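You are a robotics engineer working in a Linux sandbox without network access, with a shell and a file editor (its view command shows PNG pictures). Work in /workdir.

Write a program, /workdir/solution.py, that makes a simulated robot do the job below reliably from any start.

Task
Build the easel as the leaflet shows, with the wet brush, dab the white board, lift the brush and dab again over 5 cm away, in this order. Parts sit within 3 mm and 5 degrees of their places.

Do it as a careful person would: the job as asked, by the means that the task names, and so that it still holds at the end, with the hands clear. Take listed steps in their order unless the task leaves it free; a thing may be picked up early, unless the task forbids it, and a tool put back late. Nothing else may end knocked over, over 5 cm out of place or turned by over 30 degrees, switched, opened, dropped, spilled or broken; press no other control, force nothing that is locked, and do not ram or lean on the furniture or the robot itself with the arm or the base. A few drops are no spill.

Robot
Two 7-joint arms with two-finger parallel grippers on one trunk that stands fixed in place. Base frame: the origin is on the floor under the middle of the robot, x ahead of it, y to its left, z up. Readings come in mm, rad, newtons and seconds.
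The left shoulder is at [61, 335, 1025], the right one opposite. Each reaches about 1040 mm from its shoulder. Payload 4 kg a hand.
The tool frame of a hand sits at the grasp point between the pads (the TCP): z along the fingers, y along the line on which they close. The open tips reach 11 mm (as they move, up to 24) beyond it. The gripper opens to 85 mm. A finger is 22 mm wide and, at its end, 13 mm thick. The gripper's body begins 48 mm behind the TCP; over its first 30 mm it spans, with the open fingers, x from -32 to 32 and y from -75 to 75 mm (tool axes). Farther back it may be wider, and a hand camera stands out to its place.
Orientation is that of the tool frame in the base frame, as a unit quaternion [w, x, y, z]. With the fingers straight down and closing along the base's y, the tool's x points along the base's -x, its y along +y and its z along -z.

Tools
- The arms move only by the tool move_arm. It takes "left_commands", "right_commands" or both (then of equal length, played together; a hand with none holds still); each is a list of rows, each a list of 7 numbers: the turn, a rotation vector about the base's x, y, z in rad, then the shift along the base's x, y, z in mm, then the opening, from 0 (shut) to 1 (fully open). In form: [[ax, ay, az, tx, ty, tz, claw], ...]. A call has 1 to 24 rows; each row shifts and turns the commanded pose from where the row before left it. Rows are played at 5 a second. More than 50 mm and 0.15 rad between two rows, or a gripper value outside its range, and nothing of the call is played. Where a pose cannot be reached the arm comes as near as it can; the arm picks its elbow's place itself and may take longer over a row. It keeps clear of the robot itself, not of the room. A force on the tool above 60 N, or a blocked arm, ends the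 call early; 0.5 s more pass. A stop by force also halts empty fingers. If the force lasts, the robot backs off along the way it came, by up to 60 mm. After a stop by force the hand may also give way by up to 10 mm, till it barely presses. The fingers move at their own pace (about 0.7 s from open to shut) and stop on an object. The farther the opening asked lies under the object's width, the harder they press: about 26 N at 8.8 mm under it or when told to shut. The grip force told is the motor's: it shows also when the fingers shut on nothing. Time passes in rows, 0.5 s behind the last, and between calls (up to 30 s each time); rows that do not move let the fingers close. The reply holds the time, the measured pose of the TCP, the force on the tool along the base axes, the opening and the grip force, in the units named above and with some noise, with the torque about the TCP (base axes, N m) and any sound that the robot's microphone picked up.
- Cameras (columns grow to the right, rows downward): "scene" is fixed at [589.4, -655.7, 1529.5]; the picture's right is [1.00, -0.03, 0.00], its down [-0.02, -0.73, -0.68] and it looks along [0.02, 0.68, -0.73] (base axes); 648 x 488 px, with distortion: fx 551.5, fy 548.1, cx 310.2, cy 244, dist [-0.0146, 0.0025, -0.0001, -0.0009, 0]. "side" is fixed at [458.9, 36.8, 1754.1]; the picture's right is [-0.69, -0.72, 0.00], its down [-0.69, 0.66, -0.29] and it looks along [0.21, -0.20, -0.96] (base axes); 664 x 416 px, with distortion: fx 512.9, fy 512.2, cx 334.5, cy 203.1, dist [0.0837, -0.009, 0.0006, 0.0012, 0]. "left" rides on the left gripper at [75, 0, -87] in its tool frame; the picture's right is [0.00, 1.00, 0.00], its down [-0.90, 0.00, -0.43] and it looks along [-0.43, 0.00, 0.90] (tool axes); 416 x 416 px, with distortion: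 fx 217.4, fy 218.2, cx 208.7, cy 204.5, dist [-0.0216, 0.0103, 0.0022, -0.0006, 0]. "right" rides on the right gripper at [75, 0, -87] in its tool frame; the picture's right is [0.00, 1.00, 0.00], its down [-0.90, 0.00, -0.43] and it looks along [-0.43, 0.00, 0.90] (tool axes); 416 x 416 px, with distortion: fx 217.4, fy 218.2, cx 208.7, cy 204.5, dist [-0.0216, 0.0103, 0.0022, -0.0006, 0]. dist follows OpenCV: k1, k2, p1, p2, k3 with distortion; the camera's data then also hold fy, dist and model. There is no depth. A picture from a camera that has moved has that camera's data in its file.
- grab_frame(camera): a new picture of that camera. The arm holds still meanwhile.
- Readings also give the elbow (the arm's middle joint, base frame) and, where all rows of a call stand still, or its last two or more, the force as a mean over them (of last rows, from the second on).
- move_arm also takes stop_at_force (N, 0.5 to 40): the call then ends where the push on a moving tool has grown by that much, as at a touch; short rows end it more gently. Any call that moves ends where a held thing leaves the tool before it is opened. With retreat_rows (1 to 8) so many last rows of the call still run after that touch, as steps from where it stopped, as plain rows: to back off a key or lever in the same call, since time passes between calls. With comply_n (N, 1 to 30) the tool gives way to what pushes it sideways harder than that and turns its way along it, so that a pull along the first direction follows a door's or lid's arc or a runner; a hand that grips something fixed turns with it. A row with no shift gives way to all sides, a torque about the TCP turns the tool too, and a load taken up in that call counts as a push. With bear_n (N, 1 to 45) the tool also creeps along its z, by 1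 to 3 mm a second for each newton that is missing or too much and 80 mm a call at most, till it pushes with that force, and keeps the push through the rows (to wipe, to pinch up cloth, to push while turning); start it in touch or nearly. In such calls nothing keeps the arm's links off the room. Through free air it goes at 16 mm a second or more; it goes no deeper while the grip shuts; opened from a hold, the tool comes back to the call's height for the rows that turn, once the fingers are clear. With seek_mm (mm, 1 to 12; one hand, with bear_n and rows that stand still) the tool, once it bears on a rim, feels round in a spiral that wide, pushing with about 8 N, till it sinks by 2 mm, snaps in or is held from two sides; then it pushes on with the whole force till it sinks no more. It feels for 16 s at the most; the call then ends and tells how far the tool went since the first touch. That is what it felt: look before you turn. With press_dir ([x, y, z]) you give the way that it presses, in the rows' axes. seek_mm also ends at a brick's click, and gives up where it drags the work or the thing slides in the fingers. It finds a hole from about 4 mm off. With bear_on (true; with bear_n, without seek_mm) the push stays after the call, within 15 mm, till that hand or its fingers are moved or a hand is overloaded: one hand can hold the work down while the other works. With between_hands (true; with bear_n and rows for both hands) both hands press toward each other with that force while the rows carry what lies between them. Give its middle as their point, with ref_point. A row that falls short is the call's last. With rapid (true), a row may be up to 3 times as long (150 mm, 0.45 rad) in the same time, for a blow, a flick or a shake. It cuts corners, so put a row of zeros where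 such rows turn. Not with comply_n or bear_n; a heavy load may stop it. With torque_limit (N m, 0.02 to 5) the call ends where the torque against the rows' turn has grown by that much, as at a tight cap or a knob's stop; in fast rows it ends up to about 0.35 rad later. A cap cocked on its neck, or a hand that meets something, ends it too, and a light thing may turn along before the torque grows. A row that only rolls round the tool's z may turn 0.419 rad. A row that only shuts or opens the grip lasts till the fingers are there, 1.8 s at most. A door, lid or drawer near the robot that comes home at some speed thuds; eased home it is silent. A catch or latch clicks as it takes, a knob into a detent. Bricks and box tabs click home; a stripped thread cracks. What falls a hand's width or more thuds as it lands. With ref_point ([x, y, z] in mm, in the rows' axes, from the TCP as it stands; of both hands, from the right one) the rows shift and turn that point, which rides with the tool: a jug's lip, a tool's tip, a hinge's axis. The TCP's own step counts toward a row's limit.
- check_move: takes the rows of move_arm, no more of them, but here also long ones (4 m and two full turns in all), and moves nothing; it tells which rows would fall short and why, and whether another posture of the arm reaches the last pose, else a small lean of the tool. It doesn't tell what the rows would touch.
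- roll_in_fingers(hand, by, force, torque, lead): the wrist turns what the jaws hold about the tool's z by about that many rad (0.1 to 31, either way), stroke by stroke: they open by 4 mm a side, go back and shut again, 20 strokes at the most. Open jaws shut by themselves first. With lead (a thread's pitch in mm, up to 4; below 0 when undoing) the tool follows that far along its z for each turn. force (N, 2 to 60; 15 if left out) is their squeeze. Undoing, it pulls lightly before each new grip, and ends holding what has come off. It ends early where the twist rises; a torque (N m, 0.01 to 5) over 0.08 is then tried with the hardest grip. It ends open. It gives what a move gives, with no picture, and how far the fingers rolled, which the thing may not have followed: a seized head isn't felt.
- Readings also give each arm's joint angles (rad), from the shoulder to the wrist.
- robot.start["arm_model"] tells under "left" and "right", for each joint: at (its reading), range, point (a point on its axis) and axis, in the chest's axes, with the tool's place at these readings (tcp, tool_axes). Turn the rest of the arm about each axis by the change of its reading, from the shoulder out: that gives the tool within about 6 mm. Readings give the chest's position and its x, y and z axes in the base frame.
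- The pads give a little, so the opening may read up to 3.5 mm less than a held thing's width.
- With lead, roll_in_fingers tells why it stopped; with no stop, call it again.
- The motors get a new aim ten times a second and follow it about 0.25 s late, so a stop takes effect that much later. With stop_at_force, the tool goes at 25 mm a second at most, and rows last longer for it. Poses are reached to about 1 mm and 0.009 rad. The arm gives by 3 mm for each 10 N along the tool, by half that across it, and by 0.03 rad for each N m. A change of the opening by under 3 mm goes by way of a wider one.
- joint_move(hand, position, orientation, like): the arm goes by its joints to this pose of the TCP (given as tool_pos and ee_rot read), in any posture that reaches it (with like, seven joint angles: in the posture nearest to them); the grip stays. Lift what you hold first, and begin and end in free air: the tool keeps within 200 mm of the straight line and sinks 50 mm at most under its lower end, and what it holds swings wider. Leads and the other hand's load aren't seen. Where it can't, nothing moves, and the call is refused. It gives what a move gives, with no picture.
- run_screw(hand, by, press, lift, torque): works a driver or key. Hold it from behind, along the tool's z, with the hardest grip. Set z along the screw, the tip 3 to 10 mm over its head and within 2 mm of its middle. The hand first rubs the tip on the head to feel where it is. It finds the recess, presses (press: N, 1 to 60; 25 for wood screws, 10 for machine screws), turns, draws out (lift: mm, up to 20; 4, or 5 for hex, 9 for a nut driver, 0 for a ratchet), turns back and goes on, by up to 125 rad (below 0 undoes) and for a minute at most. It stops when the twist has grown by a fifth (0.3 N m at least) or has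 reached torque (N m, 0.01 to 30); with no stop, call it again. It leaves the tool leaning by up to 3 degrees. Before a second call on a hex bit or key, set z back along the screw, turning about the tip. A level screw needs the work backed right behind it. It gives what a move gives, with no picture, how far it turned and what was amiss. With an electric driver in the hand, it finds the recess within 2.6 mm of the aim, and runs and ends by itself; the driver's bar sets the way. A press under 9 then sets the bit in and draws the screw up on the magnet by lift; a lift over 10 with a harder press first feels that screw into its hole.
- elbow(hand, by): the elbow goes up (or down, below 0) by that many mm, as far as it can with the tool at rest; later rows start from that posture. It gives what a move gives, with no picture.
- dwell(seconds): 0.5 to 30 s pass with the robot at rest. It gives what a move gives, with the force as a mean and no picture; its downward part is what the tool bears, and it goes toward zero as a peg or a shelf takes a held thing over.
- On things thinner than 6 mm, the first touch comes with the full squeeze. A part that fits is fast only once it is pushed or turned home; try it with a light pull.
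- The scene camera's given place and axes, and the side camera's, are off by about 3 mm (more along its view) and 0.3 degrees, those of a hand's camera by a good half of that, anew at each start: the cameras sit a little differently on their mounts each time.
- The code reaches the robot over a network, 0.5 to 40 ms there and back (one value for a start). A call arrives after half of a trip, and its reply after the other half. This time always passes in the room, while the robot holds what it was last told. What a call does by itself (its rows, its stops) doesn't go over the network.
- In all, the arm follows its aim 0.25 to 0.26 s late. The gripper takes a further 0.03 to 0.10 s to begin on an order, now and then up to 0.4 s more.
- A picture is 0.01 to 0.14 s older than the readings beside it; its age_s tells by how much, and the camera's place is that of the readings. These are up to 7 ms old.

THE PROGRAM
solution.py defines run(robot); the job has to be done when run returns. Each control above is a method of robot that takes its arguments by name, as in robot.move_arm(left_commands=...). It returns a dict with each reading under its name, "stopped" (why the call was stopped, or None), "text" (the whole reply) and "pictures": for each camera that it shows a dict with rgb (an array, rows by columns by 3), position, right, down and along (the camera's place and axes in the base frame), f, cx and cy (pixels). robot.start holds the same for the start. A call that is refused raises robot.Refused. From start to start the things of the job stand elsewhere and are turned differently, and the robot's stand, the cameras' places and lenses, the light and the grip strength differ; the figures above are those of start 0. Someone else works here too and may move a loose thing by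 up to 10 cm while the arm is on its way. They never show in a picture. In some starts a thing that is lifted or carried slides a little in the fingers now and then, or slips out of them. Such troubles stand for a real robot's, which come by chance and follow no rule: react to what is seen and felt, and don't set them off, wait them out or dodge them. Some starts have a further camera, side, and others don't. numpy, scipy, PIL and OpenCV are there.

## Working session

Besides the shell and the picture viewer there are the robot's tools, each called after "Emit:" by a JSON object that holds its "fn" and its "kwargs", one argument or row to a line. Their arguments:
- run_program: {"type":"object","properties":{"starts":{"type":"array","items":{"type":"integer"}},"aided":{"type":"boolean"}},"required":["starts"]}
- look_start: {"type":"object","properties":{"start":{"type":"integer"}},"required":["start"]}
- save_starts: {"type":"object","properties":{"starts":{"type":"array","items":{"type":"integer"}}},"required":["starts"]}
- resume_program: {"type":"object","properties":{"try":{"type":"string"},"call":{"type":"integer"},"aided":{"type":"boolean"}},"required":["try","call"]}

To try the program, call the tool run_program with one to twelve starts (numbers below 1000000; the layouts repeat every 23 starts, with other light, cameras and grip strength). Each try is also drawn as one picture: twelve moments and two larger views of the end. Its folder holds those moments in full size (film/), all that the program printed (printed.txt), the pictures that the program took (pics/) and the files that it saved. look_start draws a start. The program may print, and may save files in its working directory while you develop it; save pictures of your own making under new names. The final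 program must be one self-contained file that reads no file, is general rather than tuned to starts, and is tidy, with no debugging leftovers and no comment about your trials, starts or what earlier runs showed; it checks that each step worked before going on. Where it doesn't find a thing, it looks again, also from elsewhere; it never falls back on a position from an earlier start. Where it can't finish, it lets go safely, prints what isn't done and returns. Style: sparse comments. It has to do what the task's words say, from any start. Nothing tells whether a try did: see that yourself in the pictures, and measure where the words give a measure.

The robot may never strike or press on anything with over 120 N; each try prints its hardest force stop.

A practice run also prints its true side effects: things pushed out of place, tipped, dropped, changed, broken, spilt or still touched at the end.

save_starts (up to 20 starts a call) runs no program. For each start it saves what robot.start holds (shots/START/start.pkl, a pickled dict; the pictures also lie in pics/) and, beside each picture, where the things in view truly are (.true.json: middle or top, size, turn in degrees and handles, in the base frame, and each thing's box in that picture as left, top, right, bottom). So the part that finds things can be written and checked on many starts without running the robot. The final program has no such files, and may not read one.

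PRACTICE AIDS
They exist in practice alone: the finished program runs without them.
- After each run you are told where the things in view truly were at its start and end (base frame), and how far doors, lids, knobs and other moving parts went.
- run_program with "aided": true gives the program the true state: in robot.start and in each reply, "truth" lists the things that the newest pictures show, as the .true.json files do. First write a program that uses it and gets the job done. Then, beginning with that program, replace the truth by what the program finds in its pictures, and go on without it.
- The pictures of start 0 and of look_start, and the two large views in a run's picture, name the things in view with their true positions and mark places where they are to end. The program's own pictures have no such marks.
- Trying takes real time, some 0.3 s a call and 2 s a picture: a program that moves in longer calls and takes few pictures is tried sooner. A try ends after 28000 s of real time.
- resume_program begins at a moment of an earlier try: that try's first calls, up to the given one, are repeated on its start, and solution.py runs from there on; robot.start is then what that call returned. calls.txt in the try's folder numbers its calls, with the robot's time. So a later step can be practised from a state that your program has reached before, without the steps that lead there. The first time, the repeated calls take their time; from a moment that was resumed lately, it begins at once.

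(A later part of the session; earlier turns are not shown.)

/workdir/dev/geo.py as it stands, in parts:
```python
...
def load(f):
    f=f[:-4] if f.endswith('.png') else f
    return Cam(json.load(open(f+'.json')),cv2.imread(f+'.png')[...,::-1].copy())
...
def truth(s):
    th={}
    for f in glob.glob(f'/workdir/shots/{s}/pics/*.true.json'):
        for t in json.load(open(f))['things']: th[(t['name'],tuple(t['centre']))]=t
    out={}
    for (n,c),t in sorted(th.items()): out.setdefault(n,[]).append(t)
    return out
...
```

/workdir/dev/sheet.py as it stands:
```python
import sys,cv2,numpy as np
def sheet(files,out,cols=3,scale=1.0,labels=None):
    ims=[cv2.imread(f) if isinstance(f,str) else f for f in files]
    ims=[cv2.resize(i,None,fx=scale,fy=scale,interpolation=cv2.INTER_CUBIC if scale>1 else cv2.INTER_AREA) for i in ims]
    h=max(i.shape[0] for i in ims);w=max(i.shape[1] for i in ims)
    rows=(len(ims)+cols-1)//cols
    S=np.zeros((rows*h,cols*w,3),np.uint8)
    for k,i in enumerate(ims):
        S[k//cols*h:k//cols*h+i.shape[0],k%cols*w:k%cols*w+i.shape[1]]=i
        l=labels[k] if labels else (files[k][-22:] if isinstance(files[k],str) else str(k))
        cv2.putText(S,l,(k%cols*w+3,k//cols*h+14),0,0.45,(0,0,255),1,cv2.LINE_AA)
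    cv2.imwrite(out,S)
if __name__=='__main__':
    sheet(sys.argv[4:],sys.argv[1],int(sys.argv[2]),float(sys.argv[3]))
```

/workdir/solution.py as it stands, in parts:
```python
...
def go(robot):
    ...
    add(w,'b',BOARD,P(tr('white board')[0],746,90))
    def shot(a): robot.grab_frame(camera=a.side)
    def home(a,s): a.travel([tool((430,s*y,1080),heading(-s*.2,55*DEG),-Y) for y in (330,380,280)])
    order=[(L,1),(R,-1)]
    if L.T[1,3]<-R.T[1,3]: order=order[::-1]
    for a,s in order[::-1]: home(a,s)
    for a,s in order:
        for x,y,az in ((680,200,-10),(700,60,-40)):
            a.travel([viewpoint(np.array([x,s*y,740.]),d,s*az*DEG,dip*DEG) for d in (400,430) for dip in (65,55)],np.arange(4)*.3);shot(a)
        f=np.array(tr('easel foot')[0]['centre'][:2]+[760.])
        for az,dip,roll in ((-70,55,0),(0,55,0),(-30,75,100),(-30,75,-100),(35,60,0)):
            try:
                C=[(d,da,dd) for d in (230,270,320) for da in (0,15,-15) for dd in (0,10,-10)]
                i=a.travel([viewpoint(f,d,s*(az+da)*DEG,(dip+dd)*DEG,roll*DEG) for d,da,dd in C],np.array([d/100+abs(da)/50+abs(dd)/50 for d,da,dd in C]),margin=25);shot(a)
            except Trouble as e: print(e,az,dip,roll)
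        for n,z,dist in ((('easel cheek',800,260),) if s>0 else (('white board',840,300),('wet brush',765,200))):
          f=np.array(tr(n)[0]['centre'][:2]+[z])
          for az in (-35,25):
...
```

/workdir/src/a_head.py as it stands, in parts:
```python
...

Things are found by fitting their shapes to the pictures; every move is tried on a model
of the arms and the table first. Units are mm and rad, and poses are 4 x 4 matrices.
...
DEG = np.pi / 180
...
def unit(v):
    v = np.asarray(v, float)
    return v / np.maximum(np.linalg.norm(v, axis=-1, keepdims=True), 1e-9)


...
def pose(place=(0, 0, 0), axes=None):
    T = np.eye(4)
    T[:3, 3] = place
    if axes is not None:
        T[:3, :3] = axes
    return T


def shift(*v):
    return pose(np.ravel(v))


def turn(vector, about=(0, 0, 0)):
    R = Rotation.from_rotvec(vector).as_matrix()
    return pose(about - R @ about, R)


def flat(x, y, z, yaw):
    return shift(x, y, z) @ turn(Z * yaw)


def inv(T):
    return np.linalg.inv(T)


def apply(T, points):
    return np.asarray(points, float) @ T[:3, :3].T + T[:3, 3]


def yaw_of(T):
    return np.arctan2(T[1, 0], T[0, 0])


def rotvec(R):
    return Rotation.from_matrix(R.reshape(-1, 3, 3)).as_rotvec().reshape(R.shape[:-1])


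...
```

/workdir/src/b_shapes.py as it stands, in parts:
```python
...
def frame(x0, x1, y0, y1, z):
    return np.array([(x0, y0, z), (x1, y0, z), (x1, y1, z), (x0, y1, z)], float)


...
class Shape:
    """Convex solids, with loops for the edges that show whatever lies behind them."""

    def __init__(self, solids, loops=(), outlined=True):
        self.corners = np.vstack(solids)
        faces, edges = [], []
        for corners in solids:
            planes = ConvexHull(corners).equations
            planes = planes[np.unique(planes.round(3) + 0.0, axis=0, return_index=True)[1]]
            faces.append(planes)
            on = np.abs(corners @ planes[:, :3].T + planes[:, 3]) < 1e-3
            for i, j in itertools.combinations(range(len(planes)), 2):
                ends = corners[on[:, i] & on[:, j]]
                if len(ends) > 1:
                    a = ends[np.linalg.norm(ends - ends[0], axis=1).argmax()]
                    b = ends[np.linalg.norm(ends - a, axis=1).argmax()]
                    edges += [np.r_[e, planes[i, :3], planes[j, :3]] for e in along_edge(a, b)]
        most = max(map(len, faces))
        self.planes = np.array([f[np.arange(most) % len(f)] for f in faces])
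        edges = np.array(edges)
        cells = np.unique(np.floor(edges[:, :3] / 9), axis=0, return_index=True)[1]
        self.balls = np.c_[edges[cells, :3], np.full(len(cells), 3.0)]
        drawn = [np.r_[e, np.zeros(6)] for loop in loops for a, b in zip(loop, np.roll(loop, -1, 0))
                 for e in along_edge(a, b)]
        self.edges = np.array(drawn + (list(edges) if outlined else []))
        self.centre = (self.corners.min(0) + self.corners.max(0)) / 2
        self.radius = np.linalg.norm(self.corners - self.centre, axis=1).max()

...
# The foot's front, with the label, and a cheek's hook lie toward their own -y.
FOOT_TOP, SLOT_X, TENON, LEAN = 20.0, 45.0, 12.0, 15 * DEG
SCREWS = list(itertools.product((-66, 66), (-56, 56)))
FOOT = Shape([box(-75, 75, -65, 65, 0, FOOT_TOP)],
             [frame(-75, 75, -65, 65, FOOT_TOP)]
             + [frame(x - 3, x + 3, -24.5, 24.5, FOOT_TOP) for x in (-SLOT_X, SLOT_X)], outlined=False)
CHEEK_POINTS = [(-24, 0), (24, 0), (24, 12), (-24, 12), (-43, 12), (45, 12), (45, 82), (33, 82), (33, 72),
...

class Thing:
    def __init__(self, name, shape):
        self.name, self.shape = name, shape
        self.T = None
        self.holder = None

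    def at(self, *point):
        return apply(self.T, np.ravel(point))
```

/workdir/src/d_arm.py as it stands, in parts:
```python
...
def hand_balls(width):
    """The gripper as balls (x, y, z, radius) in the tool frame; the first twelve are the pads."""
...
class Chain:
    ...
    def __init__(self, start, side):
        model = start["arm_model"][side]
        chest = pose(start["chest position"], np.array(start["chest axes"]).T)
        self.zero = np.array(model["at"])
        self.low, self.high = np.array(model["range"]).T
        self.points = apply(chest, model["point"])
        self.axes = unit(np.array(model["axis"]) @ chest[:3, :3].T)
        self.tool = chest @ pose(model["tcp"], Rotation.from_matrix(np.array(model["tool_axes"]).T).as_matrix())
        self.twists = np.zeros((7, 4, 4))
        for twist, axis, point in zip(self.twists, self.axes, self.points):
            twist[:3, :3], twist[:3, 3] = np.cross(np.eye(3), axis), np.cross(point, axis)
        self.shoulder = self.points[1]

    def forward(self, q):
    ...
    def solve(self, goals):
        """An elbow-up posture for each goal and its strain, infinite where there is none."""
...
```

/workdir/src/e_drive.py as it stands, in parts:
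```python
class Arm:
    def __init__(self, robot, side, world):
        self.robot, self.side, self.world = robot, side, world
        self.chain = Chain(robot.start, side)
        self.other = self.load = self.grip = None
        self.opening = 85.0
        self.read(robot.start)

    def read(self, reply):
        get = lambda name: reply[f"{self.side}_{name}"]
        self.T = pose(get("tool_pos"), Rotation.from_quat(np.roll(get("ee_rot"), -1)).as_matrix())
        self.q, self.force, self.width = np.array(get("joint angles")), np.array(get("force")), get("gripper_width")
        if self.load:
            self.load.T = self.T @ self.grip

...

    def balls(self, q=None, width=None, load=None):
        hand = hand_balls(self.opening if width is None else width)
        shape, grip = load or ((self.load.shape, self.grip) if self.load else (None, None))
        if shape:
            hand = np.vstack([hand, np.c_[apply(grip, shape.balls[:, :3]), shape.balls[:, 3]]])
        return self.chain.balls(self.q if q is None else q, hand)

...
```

```bash
cd /workdir; cat > src/c_sight.py <<'E'

# ---------------------------------------------------------------- sight

def ramp(value, low, high):
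    return np.clip((value - low) / (high - low), 0, 1)


def nudge(delta):
    return shift(delta[3:]) @ turn(delta[:3])


def sample(image, pixels):
    grid = pixels.reshape(len(pixels), -1, 2).astype(np.float32)
    values = cv2.remap(image, grid[..., 0], grid[..., 1], cv2.INTER_LINEAR, borderMode=cv2.BORDER_CONSTANT)
    return values.reshape(pixels.shape[:-1] + image.shape[2:])


class Camera:
    """What is known of a camera's error on its mount: a turn and a shift in its own axes."""

    def __init__(self, degrees, mm):
        self.error = np.zeros(6)
        self.spread = np.repeat([degrees * DEG, mm], 3)
        self.table_colour = np.array([200.0, 183.0, 157.0])


class View:
    """One picture, with the hands as they stood. Colours are relative to the table's."""

    def __init__(self, picture, camera, world):
        axes = np.array([picture[name] for name in ("right", "down", "along")]).T
        self.given = pose(picture["position"], Rotation.from_matrix(axes).as_matrix())
        self.camera, self.world = camera, world
        self.K = np.array([[picture["f"], 0, picture["cx"]], [0, picture.get("fy", picture["f"]), picture["cy"]], [0, 0, 1.0]])
        self.dist = np.array(picture.get("dist", np.zeros(5)), float)
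        self.hands = {arm: arm.T for arm in world.arms}
        rgb = np.asarray(picture["rgb"], np.float32)
        h, w = rgb.shape[:2]
        pixels = np.stack(np.meshgrid(np.arange(2, w, 4), np.arange(2, h, 4)), -1)
        rays = self.rays(pixels)
        covered = np.zeros(rays.shape[:2], bool)
        for arm in world.arms:
            centres, radii = arm.body()
            for centre, radius in zip(centres - self.T[:3, 3], radii):
                if centre @ centre > (radius + 6) ** 2:
                    covered |= rays @ centre > np.sqrt(centre @ centre - radius ** 2)
        self.free = cv2.resize(1 - covered.astype(np.float32), (w, h))
        self.free[[0, 1, -2, -1]] = self.free[:, [0, 1, -2, -1]] = 0
        pixels, rays = pixels[~covered][::7], rays[~covered][::7]
        ground = self.on_level(rays, world.table)
        bare = (np.abs(ground[:, 0] - 740) < 190) & (np.abs(ground[:, 1]) < 500) & (rays[:, 2] < 0)
        bare &= np.isinf(self.depth(rays, world.things))
        if bare.sum() > 25:
            camera.table_colour = np.median(rgb[pixels[bare, 1], pixels[bare, 0]], 0)
        self.rgb = (rgb / camera.table_colour).astype(np.float32)

    @property
    def T(self):
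        return self.given @ nudge(self.camera.error)

    def rays(self, pixels):
        plane = cv2.undistortPoints(pixels.reshape(-1, 1, 2).astype(float), self.K, self.dist)[:, 0]
        return unit(np.c_[plane, np.ones(len(plane))] @ self.T[:3, :3].T).reshape(pixels.shape[:-1] + (3,))

    def on_level(self, rays, z):
        return self.T[:3, 3] + rays * ((z - self.T[2, 3]) / np.minimum(rays[..., 2:], -1e-6))

    def project(self, points):
        p = apply(inv(self.T), points)
        depth = np.maximum(p[..., 2], 1e-3)
        x, y = np.clip(p[..., 0] / depth, -1.3, 1.3), np.clip(p[..., 1] / depth, -1.3, 1.3)
        r = x * x + y * y
        k1, k2, p1, p2, k3 = self.dist
        radial = 1 + r * (k1 + r * (k2 + r * k3))
        bent = [x * radial + 2 * p1 * x * y + p2 * (r + 2 * x * x), y * radial + p1 * (r + 2 * y * y) + 2 * p2 * x * y]
        return np.stack(bent, -1) * self.K[[0, 1], [0, 1]] + self.K[:2, 2]

    def place(self, thing):
        """Where the thing stood when the picture was taken."""
        return self.hands[thing.holder] @ thing.grip if thing.holder in self.hands else thing.T

    def depth(self, rays, things):
        depth = np.full(len(rays), np.inf)
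        for thing in things:
            back = inv(self.place(thing))
            depth = np.minimum(depth, thing.shape.depth(apply(back, self.T[:3, 3]), rays @ back[:3, :3].T))
        return depth

    def sees(self, points, things):
        clear = self.depth(points - self.T[:3, 3], things) > 0.985
        return clear & (sample(self.free, self.project(points)) > 0.9)

    def shades(self):
        """How white, dark, brown, blue and table-like each pixel is."""
        r, g, b = np.moveaxis(self.rgb, -1, 0)
        cool = (b - r) / (b + r + 0.05)
        blue = ramp(cool, 0.27, 0.38) * ramp(b - g, 0.25, 0.4)
        white = ramp(cool, 0.04, 0.1) * ramp(g, 0.6, 0.85) * (1 - blue)
        dark = (1 - ramp(r, 0.35, 0.65)) * ramp(cool, -0.06, 0.02) * (1 - blue)
        brown = (1 - ramp(cool, -0.06, -0.02)) * (1 - ramp(g, 0.7, 0.82))
        table = (1 - ramp(np.abs(cool), 0.05, 0.09)) * ramp(g, 0.7, 0.82)
        return np.stack([white, dark, brown, blue, table], -1).astype(np.float32)

    def edges(self, thing, reach, others):
        """Find the thing's edges near where they are expected.

        Returns the expected points, how far each shifts across its edge in the picture per mm
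        that it moves, how many pixels out the edge was found, and how sure that is.
        """
        T, eye = self.place(thing), self.T[:3, 3]
        edges = thing.shape.edges
        points = apply(T, edges[:, :3])
        tangent, first, second = (edges[:, i:i + 3] @ T[:3, :3].T for i in (3, 6, 9))
        sight = points - eye
        drawn = ~edges[:, 6:].any(1)
        across = unit(np.cross(sight, tangent))
        across *= np.where(drawn, 1, np.sign(np.sum(across * (first + second), 1)))[:, None]
        keep = drawn | (np.sum(first * sight, 1) * np.sum(second * sight, 1) < 0)
        keep &= np.linalg.norm(np.cross(unit(sight), tangent), axis=1) > 0.25
        size = np.linalg.norm(sight, axis=1, keepdims=True) / self.K[0, 0]
        if keep.any():
            keep[keep] = self.sees(points[keep], [thing] + others)
        for pixels in (1.0, 2.5):
            keep[keep] = drawn[keep] | np.isinf(self.depth((sight + across * size * pixels)[keep], [thing]))
        if not keep.any():
            return np.zeros((0, 3)), np.zeros((0, 3)), np.zeros(0), np.zeros(0)
        points, across, tangent = points[keep], across[keep], tangent[keep]
        at = self.project(points)
        along = unit(self.project(points + tangent) - at)
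        normal = along[:, ::-1] * (1, -1)
        gain = np.sum((self.project(points + across * 0.1) - at) * normal, 1, keepdims=True) * 10
        normal *= np.sign(gain)
        steps = np.arange(-reach - 1, reach + 1.01, 0.25)
        grid = at[:, None, None] + normal[:, None, None] * steps[:, None, None] + along[:, None, None] * np.arange(-1, 2)[:, None]
        profile = sample(self.rgb, grid).mean(2) @ thing.shape.tint
        drop = (profile[:, :-6] - profile[:, 6:]) * (sample(self.free, grid[:, 3:-3, 1]) > 0.5)
        steps = steps[3:-3]
        peak = (drop[:, 1:-1] >= drop[:, :-2]) & (drop[:, 1:-1] > drop[:, 2:])
        score = peak * np.sqrt(np.maximum(drop[:, 1:-1], 0)) * np.exp(-0.5 * (steps[1:-1] / reach) ** 2)
        best, rows = score.argmax(1) + 1, np.arange(len(at))
        height = drop[rows, best] * (score.max(1) > 0)
        share = np.maximum(0, drop - 0.6 * height[:, None]) * (np.abs(steps - steps[best, None]) < 1.3) + 1e-9
        return points, across * np.abs(gain), share @ steps / share.sum(1) * (height > 0), ramp(height, 0.04, 0.16)


def fit(things, views, freedom, cameras=(), reaches=(8, 6, 4, 3, 2, 2), seen_in=None):
    """Move the things, and the cameras named, till their edges match the pictures.

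    The freedom is how far each may be off: turns, then shifts, along its own axes. Each thing
    is left with its match in each view, as a share of the edges expected and their number.
    """
    world, items = views[0].world, list(things) + list(cameras)
    spread = np.concatenate([freedom] * len(things) + [camera.spread for camera in cameras])
    state = np.concatenate([np.zeros(6 * len(things))] + [camera.error for camera in cameras])
    for reach in reaches:
        H, b = np.diag(spread ** -2.0), -state / spread ** 2
        for i, thing in enumerate(things):
            thing.matches = []
            others = [t for t in world.things if t.name != thing.name]
            for view in seen_in[i] if seen_in else views:
                points, gain, offset, sure = view.edges(thing, reach, others)
                J = np.zeros((len(points), len(state)))
                for item, T, sign in ((thing, view.place(thing), 1), (view.camera, view.T, -1)):
                    if item in items:
                        k = 6 * items.index(item)
                        J[:, k:k + 6] = sign * np.c_[np.cross(points - T[:3, 3], gain) @ T[:3, :3], gain @ T[:3, :3]]
                weight = sure / (1 + (offset / (0.3 * reach)) ** 2) / (0.5 * reach) ** 2
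                H += J.T @ (J * weight[:, None])
                b += J.T @ (offset * weight)
                thing.matches.append((np.sum(sure * (np.abs(offset) < 1.0)), len(points)))
        step = np.linalg.solve(H, b)
        state += step
        for item, delta in zip(items, step.reshape(-1, 6)):
            if item in cameras:
                item.error = item.error + delta
            else:
                item.move(item.T @ nudge(delta))
    return min(thing.match for thing in things)
E
python - <<'E'
import re
p='/workdir/src/b_shapes.py';s=open(p).read()
s=s.replace('def __init__(self, solids, loops=(), outlined=True):\n        self.corners = np.vstack(solids)','def __init__(self, tint, solids, loops=(), outlined=True):\n        self.tint, self.corners = np.array(tint, np.float32), np.vstack(solids)')
s=s.replace('FOOT = Shape([box','PALE, BRIGHT, BLACK, BROWN = (-0.9, 0, 1.0), (0, 0.3, 0.4), (-0.4, -0.3, 0), (0, -0.4, -0.4)\nFOOT = Shape(BRIGHT, [box')
s=s.replace('-24.5, 24.5, FOOT_TOP) for','-24.5, 24.5, FOOT_TOP)[::-1] for')
for n,t in (('CHEEK','PALE'),('BAR','BLACK'),('BOARD','PALE'),('TRAY','BROWN'),('BLOCK','BROWN'),('BRUSH','BLACK'),('REST','BROWN')):
    s=s.replace(f'\n{n} = Shape(',f'\n{n} = Shape({t}, ')
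s=s[:s.index('class Thing')]+'''class Thing:
    """A shape at a pose; while an arm holds it, the grip is its pose in the tool frame."""

    def __init__(self, name, shape, T=None):
        self.name, self.shape, self.T = name, shape, T
        self.holder = self.grip = None
        self.matches = []

    def at(self, *point):
        return apply(self.T, np.ravel(point))

    def move(self, T):
        self.T = T
        if self.holder:
            self.grip = inv(self.holder.T) @ T

    @property
    def match(self):
        found, expected = np.sum(self.matches, 0)
        return found / max(expected, 20)
'''
open(p,'w').write(s)
p='/workdir/src/e_drive.py';s=open(p).read()
s=s.replace("self.other = self.load = self.grip = None","self.other = self.load = None")
s=s.replace("self.load.T = self.T @ self.grip","self.load.T = self.T @ self.load.grip")
s=s.replace("(self.load.shape, self.grip) if","(self.load.shape, self.load.grip) if")
s=s.replace("    def balls(self, q=None","""    def body(self):
        centres, radii = self.chain.balls(self.q, hand_balls(self.width))
        return apply(self.T @ inv(self.chain.forward(self.q)[0]), centres), radii

    def balls(self, q=None""")
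open(p,'w').write(s)
E
cat > dev/off.py <<'E'
# offline harness: rebuild Views from a run's log.pkl
import sys,pickle,glob,time,os
sys.path.insert(0,'/workdir/dev')
from sheet import sheet
for f in sorted(glob.glob('/workdir/src/*.py')): exec(compile(open(f).read(),f,'exec'))
np.set_printoptions(precision=2,suppress=True,linewidth=200)
class R0:
    def __init__(s,start): s.start=start
if 'World' not in globals():
  class World:
    def __init__(s,robot):
        s.things=[];s.table=740.
        s.arms=[Arm(robot,k,s) for k in ('left','right')];s.arms[0].other,s.arms[1].other=s.arms[::-1]
        s.cameras={'left':Camera(.2,2),'right':Camera(.2,2),'scene':Camera(.3,3),'side':Camera(.3,3)}
def replay(run):
    run=glob.glob(f'/workdir/runs/{run}*')[0]
    log=pickle.load(open(run+'/log.pkl','rb'));w=World(R0(log[0][2]));V=[];truth={}
    for i,(n,k,r) in enumerate(log):
        if 'left_tool_pos' in r:
            for a in w.arms: a.read(r)
        for t in r.get('truth',[]): truth[(t['name'],tuple(t['centre']))]=t
        if n in('grab_frame','start'):
            for c,p in r['pictures'].items():
                if n=='start' and c in('left','right'): continue
                v=View(p,w.cameras[c],w);v.name=c;v.i=i;v.raw=p['rgb'];V.append(v)
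    T={}
    for (n,c),t in truth.items(): T.setdefault(n,[]).append(t)
    return w,V,T,log
def P(t,z,d=0): return flat(*t['centre'][:2],z,(t['yaw']+d)*DEG)
def xyz(T): return np.r_[T[:3,3],yaw_of(T)/DEG,rotvec(turn(-Z*yaw_of(T))[:3,:3]@T[:3,:3])[:2]/DEG]
def draw(v,things,k=4,pad=12,reach=2,others=None,size=None):
    pts=np.vstack([v.project(apply(v.place(t),t.shape.corners)) for t in things]);h,w=v.raw.shape[:2]
    a=np.clip(pts.min(0)-pad,0,(w-8,h-8)).astype(int);b=np.clip(pts.max(0)+pad,a+8,(w,h)).astype(int)
    if size: k=size/max(b-a)
    im=cv2.resize(v.raw[a[1]:b[1],a[0]:b[0],::-1],None,fx=k,fy=k,interpolation=cv2.INTER_CUBIC)
    for t in things:
        p,g,o,s=v.edges(t,reach,[x for x in v.world.things if x.name!=t.name])
        if not len(p): continue
        u=v.project(p);n=unit(v.project(p+unit(g)*.1)-u)
        for ui,ni,oi,si in zip(u,n,o,s):
            q=((ui-a+.5)*k-.5)*16;cv2.circle(im,tuple(int(x) for x in q),20,(0,200,0) if si>.3 and abs(oi)<1 else (0,0,255),-1,cv2.LINE_AA,4)
    return im
def rect(v,T,ax,xr,yr,res,off=0,step=10):
    import geo
    xs=np.arange(xr[0],xr[1],res);ys=np.arange(yr[1],yr[0],-res);E=np.eye(3)
    Pn=xs[None,:,None]*E[ax[0]]+ys[:,None,None]*E[ax[1]]+off*E[3-ax[0]-ax[1]]
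    uv=v.project(apply(T,Pn)).astype(np.float32)
    return geo.grid(cv2.remap(v.raw,uv[...,0],uv[...,1],cv2.INTER_CUBIC),xr,yr,res,step)[...,::-1].copy()
E
cat > /tmp/t.py <<'E'
exec(open('/workdir/dev/off.py').read())
for run in ('011_start0','011_start5'):
    w,V,T,log=replay(run);print(T['easel foot'])
    foot=Thing('foot',FOOT,P(T['easel foot'][-1],740));H=[v for v in V if v.name in('left','right')]
    t=time.time();m=fit([foot],H,np.array([.002,.002,.1,10,10,2]),[w.cameras['left'],w.cameras['right']]);print(m,time.time()-t,xyz(foot.T))
    for c in('left','right'): e=w.cameras[c].error;print(c,e[:3]/DEG,e[3:])
    for v in H:
        f=Thing('foot',FOOT,foot.T);m=fit([f],[v],np.array([1e-4,1e-4,.1,10,10,.01]),reaches=(3,2,2));
        g=Thing('foot',FOOT,foot.T);fit([g],[v],np.array([1e-4,1e-4,.1,10,10,10]),reaches=(3,2,2));
        if f.matches[0][1]>60: print(v.i,v.name,round(m,2),f.matches[0][1],(xyz(f.T)-xyz(foot.T))[[0,1,3]],(xyz(g.T)-xyz(foot.T))[:4])
    if run[-1]=='0': sheet([draw(v,[foot],size=600) for v in H[2:5]+H[13:16]],'out/a.png',3)
E
python /tmp/t.py
```

```text
[{'name': 'easel foot', 'centre': [686.0, -40.0, 752.0], 'size': [150.0, 130.0, 23.0], 'yaw': -175.0, 'tilt': 0, 'foot_top_z': [740.0, 763.0]}]
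0.962198449065549 0.8934061527252197 [ 685.97  -40.18  737.98 -174.99   -0.04    0.08]
left [-0.36  0.04  0.18] [-1.08  1.92 -1.15]
right [-0.09  0.36  0.24] [-2.53  2.64 -4.16]
6 right 0.9 258 [ 0.36 -0.14  0.01] [-0.01 -0.61  0.78  0.01]
9 right 1.0 258 [-0.19 -0.28 -0.03] [-0.52 -0.67  0.96 -0.03]
13 right 0.99 258 [-0.1  -0.51 -0.11] [-0.1  -0.5  -0.03 -0.11]
17 right 0.99 258 [-0.18 -0.08 -0.03] [ 0.1  -0.08 -0.48 -0.04]
19 right 1.0 258 [-0.09 -0.08  0.03] [-0.06 -0.08 -0.16  0.03]
24 right 1.0 258 [-0.21  0.01  0.01] [-0.19  0.04 -0.2   0.01]
27 right 1.0 258 [ 0.36 -0.38 -0.02] [ 0.31 -0.34  0.1  -0.02]
32 right 0.91 200 [-0.04 -0.17 -0.07] [-0.04 -0.15 -0.16 -0.07]
36 right 0.99 233 [-0.15  0.11 -0.01] [-0.15  0.25 -0.19 -0.01]
39 right 0.24 63 [ 0.93 -2.1  -1.45] [-4.83 -4.28  5.49 -0.65]
46 left 0.85 258 [0.1  0.34 0.06] [-0.67  1.39  1.41  0.03]
48 left 1.0 258 [-0.17  0.16  0.07] [-0.26  0.31  0.26  0.07]
50 left 1.0 258 [-0.2   0.02  0.05] [-0.25  0.11  0.17  0.04]
52 left 1.0 258 [0.22 0.28 0.02] [0.19 0.28 0.06 0.02]
54 left 1.0 258 [0.15 0.38 0.01] [ 0.16  0.37 -0.07  0.01]
58 left 1.0 258 [ 0.22 -0.02 -0.01] [ 0.21 -0.02  0.03 -0.01]
61 left 0.99 258 [0.13 0.23 0.  ] [0.13 0.23 0.01 0.  ]
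65 left 0.95 258 [ 0.07 -0.21  0.09] [-0.24  0.61  0.75  0.08]
69 left 0.95 152 [-0.06  0.06 -0.01] [-0.01  0.01 -0.1  -0.01]
[{'name': 'easel foot', 'centre': [675.0, 13.0, 752.0], 'size': [150.0, 130.0, 23.0], 'yaw': -1.0, 'tilt': 0, 'foot_top_z': [740.0, 763.0]}]
0.8751912588750025 0.8148782253265381 [674.9   12.67 738.19  -0.97  -0.15  -0.15]
left [-0.32  0.03 -0.14] [-1.84 -2.47  2.92]
right [-0.22 -0.09 -0.05] [ 1.59  0.14 -0.08]
6 left 0.35 258 [-0.84  1.67  0.26] [-3.62  4.66  6.66  0.24]
8 left 0.89 258 [0.39 0.5  0.11] [-0.59  1.81  3.77  0.16]
10 left 0.67 258 [-0.09  0.26 -0.  ] [-0.97  1.53  3.4   0.05]
14 left 0.88 258 [ 0.34  0.22 -0.01] [-0.02  0.21  0.81 -0.03]
17 left 1.0 258 [0.19 0.36 0.05] [ 0.26  0.23 -0.86  0.05]
21 left 0.99 258 [ 0.25  0.08 -0.02] [ 0.23  0.09  0.08 -0.02]
23 left 0.98 258 [-0.18 -0.19 -0.03] [-0.31 -0.27  0.31 -0.02]
27 left 0.76 258 [-0.71  0.04  0.35] [-1.97  3.14  2.62  0.26]
32 left 0.93 181 [0.47 0.43 0.05] [-0.97  1.49  2.5   0.04]
36 right 0.95 258 [ 0.08  0.01 -0.04] [-0.44 -0.8   1.06 -0.01]
38 right 0.99 258 [-0.05 -0.23 -0.16] [-0.27 -0.62  0.71 -0.17]
41 right 0.98 258 [-0.07 -0.29 -0.  ] [-0.05 -0.22 -0.1  -0.  ]
45 right 1.0 258 [ 0.25 -0.02  0.03] [ 0.12 -0.03  0.23  0.04]
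47 right 1.0 258 [-0.09  0.08  0.06] [-0.15  0.07  0.26  0.06]
51 right 1.0 258 [-0.34 -0.14 -0.07] [-0.32 -0.1  -0.2  -0.07]
54 right 0.91 258 [-0.29 -0.05  0.05] [-0.41  0.    0.21  0.04]
57 right 0.98 197 [ 0.05 -0.24  0.01] [ 0.05 -0.24  0.04  0.01]
59 right 0.99 242 [-0.   -0.2  -0.04] [-0.   -0.18 -0.02 -0.04]
62 right 0.42 65 [-0.01 -1.34  0.35] [ 0.21 -1.2  -0.34  0.38]
```

View /workdir/out/a.png

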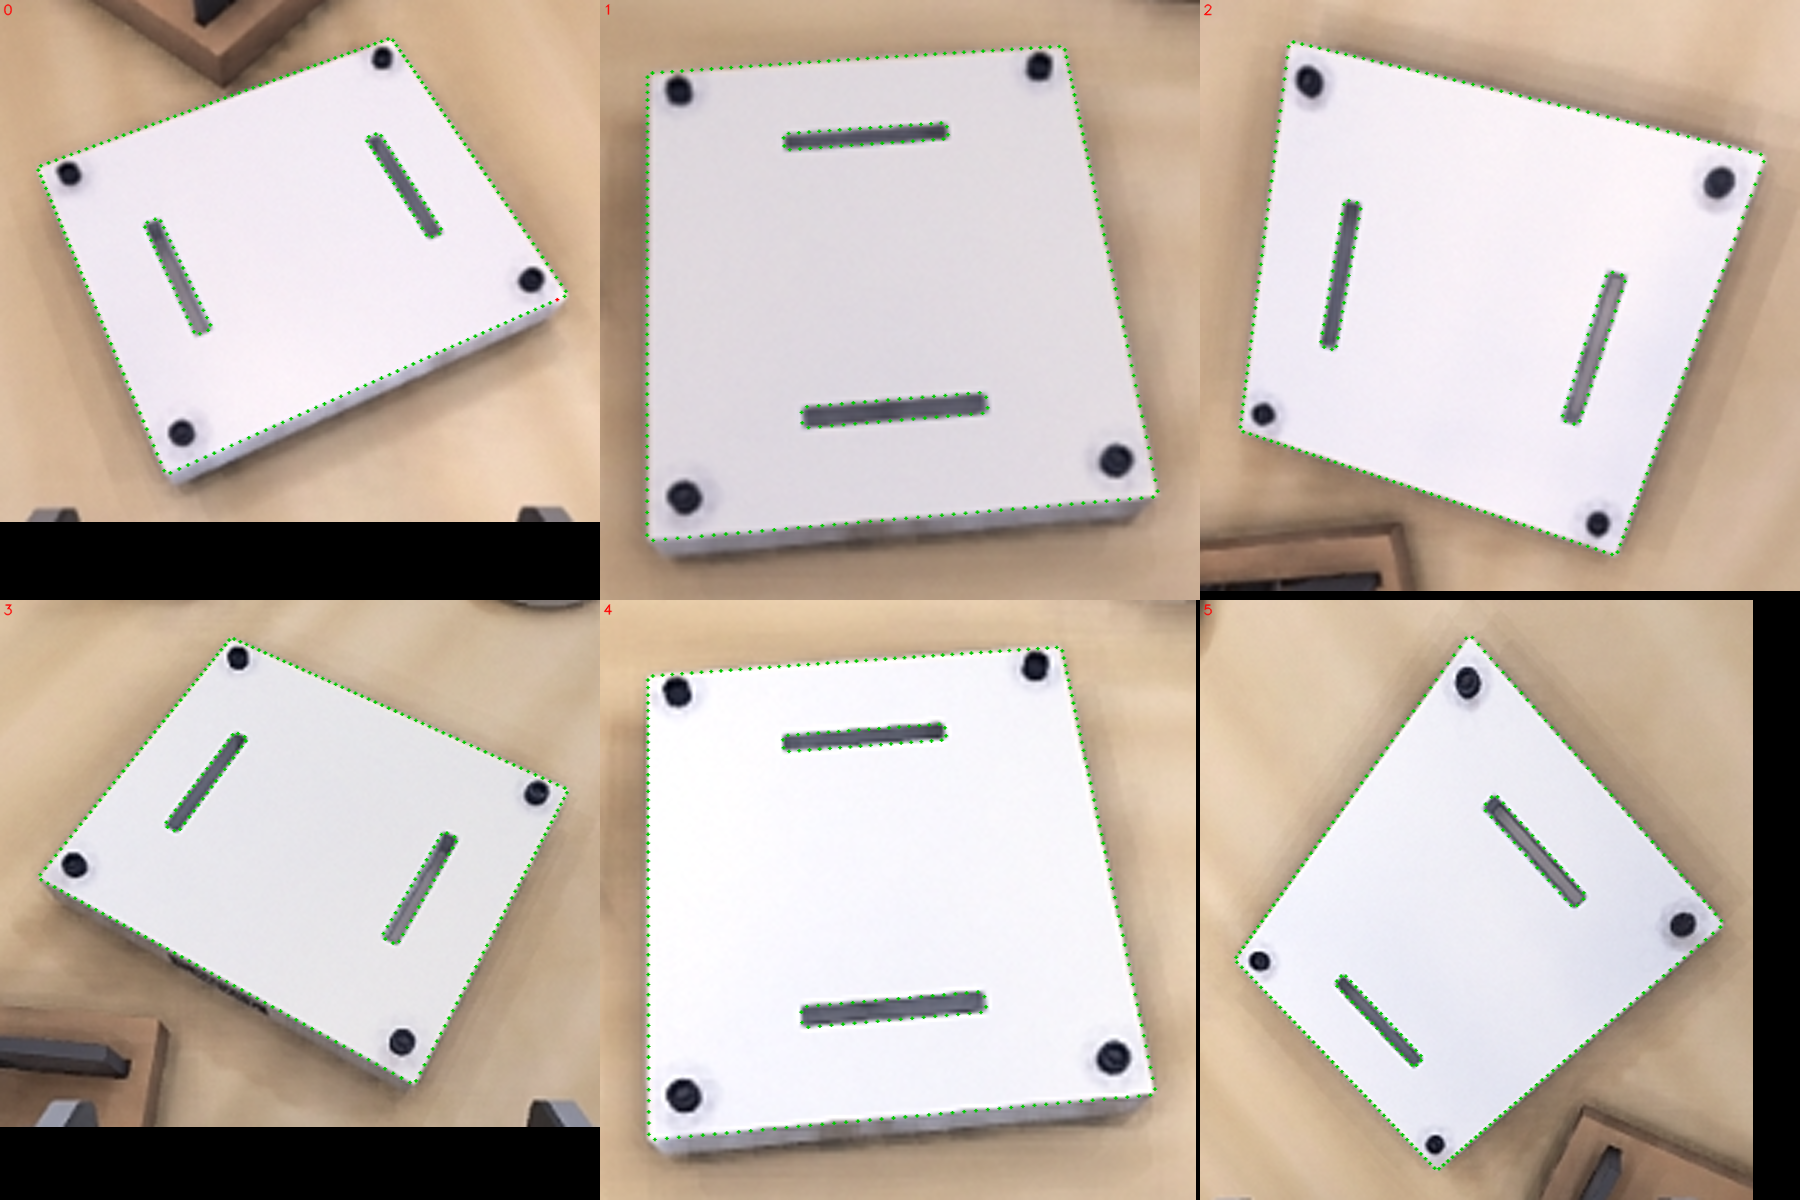

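```bash
cd /workdir; python - <<'E'
p='/workdir/src/c_sight.py';s=open(p).read()
s=s.replace("""                H += J.T @ (J * weight[:, None])
                b += J.T @ (offset * weight)
                thing.matches.append((np.sum(sure * (np.abs(offset) < 1.0)), len(points)))
""","""                # Glare and blur move all of a picture's edges out or in alike.
                total, pull = weight.sum() + 40, J.T @ weight
                glare = offset @ weight / total
                H += J.T @ (J * weight[:, None]) - np.outer(pull, pull) / total
                b += J.T @ ((offset - glare) * weight)
                thing.matches.append((np.sum(sure * (np.abs(offset - glare) < 1.0)), len(points)))
                view.glare = glare
""")
open(p,'w').write(s)
E
cat > /tmp/t.py <<'E'
exec(open('/workdir/dev/off.py').read())
for gam in (1,2.2):
 for run in ('011_start0','011_start5'):
    w,V,T,log=replay(run)
    for v in V: v.rgb=v.rgb**gam
    foot=Thing('foot',FOOT,P(T['easel foot'][-1],738));H=[v for v in V if v.name in('left','right')]
    t=time.time();m=fit([foot],H,np.array([.002,.002,.1,10,10,3]),[w.cameras['left'],w.cameras['right']]);print(gam,m,xyz(foot.T))
    for c in('left','right'): e=w.cameras[c].error;print(c,e[:3]/DEG,e[3:])
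    print(np.array([v.glare for v in H]));D=[]
    for v in H:
        g=Thing('foot',FOOT,foot.T);m=fit([g],[v],np.array([1e-4,1e-4,.1,10,10,10]),reaches=(3,2,2));
        if g.matches[0][1]>200: D.append((xyz(g.T)-xyz(foot.T))[:4])
    print(np.std(D,0),np.abs(D).max(0))
    # residual by edge group
    R=[]
    for v in H:
        p,g,o,s=v.edges(foot,2,[]);l=apply(inv(foot.T),p);R+=[np.c_[l,(o-v.glare)/np.linalg.norm(g,axis=1),s]]
    R=np.vstack(R);R=R[R[:,4]>.9];ax,ay=np.abs(R[:,0]),np.abs(R[:,1])
    print([round(np.median(R[k,3]),2) for k in (ax>74.9,ay>64.9,abs(ax-48)+(ay>30)<.01,abs(ax-42)+(ay>30)<.01,abs(ay-24.5)+(ax>60)<.01)])
E
python /tmp/t.py
```

```text
1 0.9631069345735408 [ 685.97  -40.19  737.99 -174.99   -0.07    0.07]
left [-0.35  0.05  0.19] [-1.14  1.95 -1.1 ]
right [-0.09  0.34  0.23] [-2.44  2.64 -4.1 ]
[ 0.07  0.08  0.   -0.07 -0.05 -0.05  0.02  0.    0.01  0.03  0.04  0.13  0.03  0.02 -0.   -0.04 -0.04 -0.01  0.09 -0.02]
[0.22 0.34 0.33 0.04] [0.36 0.92 0.87 0.1 ]
[np.float64(0.01), np.float64(-0.02), np.float64(-0.0), np.float64(0.08), np.float64(0.06)]
1 0.8942350986918792 [674.91  12.66 738.17  -0.97  -0.06  -0.08]
left [-0.33 -0.06 -0.13] [-1.49 -2.3   2.28]
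right [-0.21 -0.11 -0.04] [ 1.66  0.13 -0.04]
[ 0.43  0.31  0.37  0.28  0.02  0.21  0.22  0.24  0.26  0.08  0.06 -0.02  0.03  0.01 -0.04  0.01  0.01  0.01 -0.   -0.04]
[0.76 1.07 1.44 0.09] [2.94 3.95 5.61 0.21]
[np.float64(0.05), np.float64(0.06), np.float64(0.07), np.float64(0.1), np.float64(0.16)]
2.2 0.9793313441160763 [ 685.98  -40.21  738.   -174.99   -0.1     0.07]
left [-0.36  0.04  0.19] [-1.11  1.94 -1.13]
right [-0.08  0.35  0.23] [-2.48  2.68 -4.17]
[ 0.01 -0.03 -0.07 -0.14 -0.14 -0.14 -0.04 -0.11 -0.09  0.07  0.04  0.08 -0.03 -0.04 -0.04 -0.09 -0.1  -0.07  0.04 -0.1 ]
[0.2  0.3  0.29 0.04] [0.37 0.74 0.64 0.11]
[np.float64(-0.01), np.float64(-0.05), np.float64(-0.06), np.float64(0.02), np.float64(-0.03)]
2.2 0.9497622716242411 [674.92  12.63 738.2   -0.95  -0.05  -0.08]
left [-0.36 -0.1  -0.15] [-1.28 -2.35  2.2 ]
right [-0.21 -0.1  -0.05] [ 1.63  0.14 -0.07]
[ 0.47  0.28  0.39  0.27 -0.06  0.16  0.15  0.21  0.2   0.02 -0.01 -0.08 -0.03 -0.07 -0.1  -0.05 -0.07 -0.06 -0.   -0.09]
[0.67 0.95 1.3  0.09] [2.59 3.64 5.09 0.22]
[np.float64(0.04), np.float64(0.04), np.float64(0.01), np.float64(0.06), np.float64(0.13)]
```

```bash
cd /workdir; sed -i 's/^FOOT_TOP, SLOT_X, TENON, LEAN = 20.0/FOOT_TOP, SLOT_X, TENON, LEAN = 18.0/' src/b_shapes.py; cat > /tmp/t.py <<'E'
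exec(open('/workdir/dev/off.py').read())
w,V,T,log=replay('011_start5')
foot=Thing('foot',FOOT,P(T['easel foot'][-1],740));H=[v for v in V if v.name in('left','right')]
fit([foot],H,np.array([.002,.002,.1,10,10,3]),[w.cameras['left'],w.cameras['right']])
sheet([draw(v,[foot],size=600) for v in (H[0],H[2],H[3],H[4],H[7],H[9])],'out/a.png',3)
for v in H[:8]:
    p,g,o,s=v.edges(foot,2,[]);l=apply(inv(foot.T),p);ax,ay=np.abs(l[:,0]),np.abs(l[:,1])
    print(v.i,np.array([np.median(o[k]) for k in (l[:,0]>74.9,l[:,0]<-74.9,l[:,1]>64.9,l[:,1]<-64.9,abs(ax-48)+(ay>30)<.01,abs(ax-42)+(ay>30)<.01)]),v.camera.table_colour)
E
python /tmp/t.py
```

```text
6 [1.03 1.55 1.1  0.86 0.62 0.67] [228. 212. 185.]
8 [0.82 0.21 0.8  0.41 0.56 0.53] [228. 212. 185.]
10 [1.13 0.61 0.54 0.76 0.63 0.71] [228. 212. 185.]
14 [0.79 0.11 0.75 0.26 0.68 0.45] [228. 212. 185.]
17 [ 0.17 -0.15  0.26 -0.47  0.12  0.27] [228. 212. 185.]
21 [0.47 0.13 0.36 0.12 0.44 0.47] [228. 212. 185.]
23 [0.18 0.95 0.01 0.36 0.5  0.32] [228. 212. 185.]
27 [0.11 1.25 0.26 0.6  0.31 0.47] [228. 212. 185.]
```

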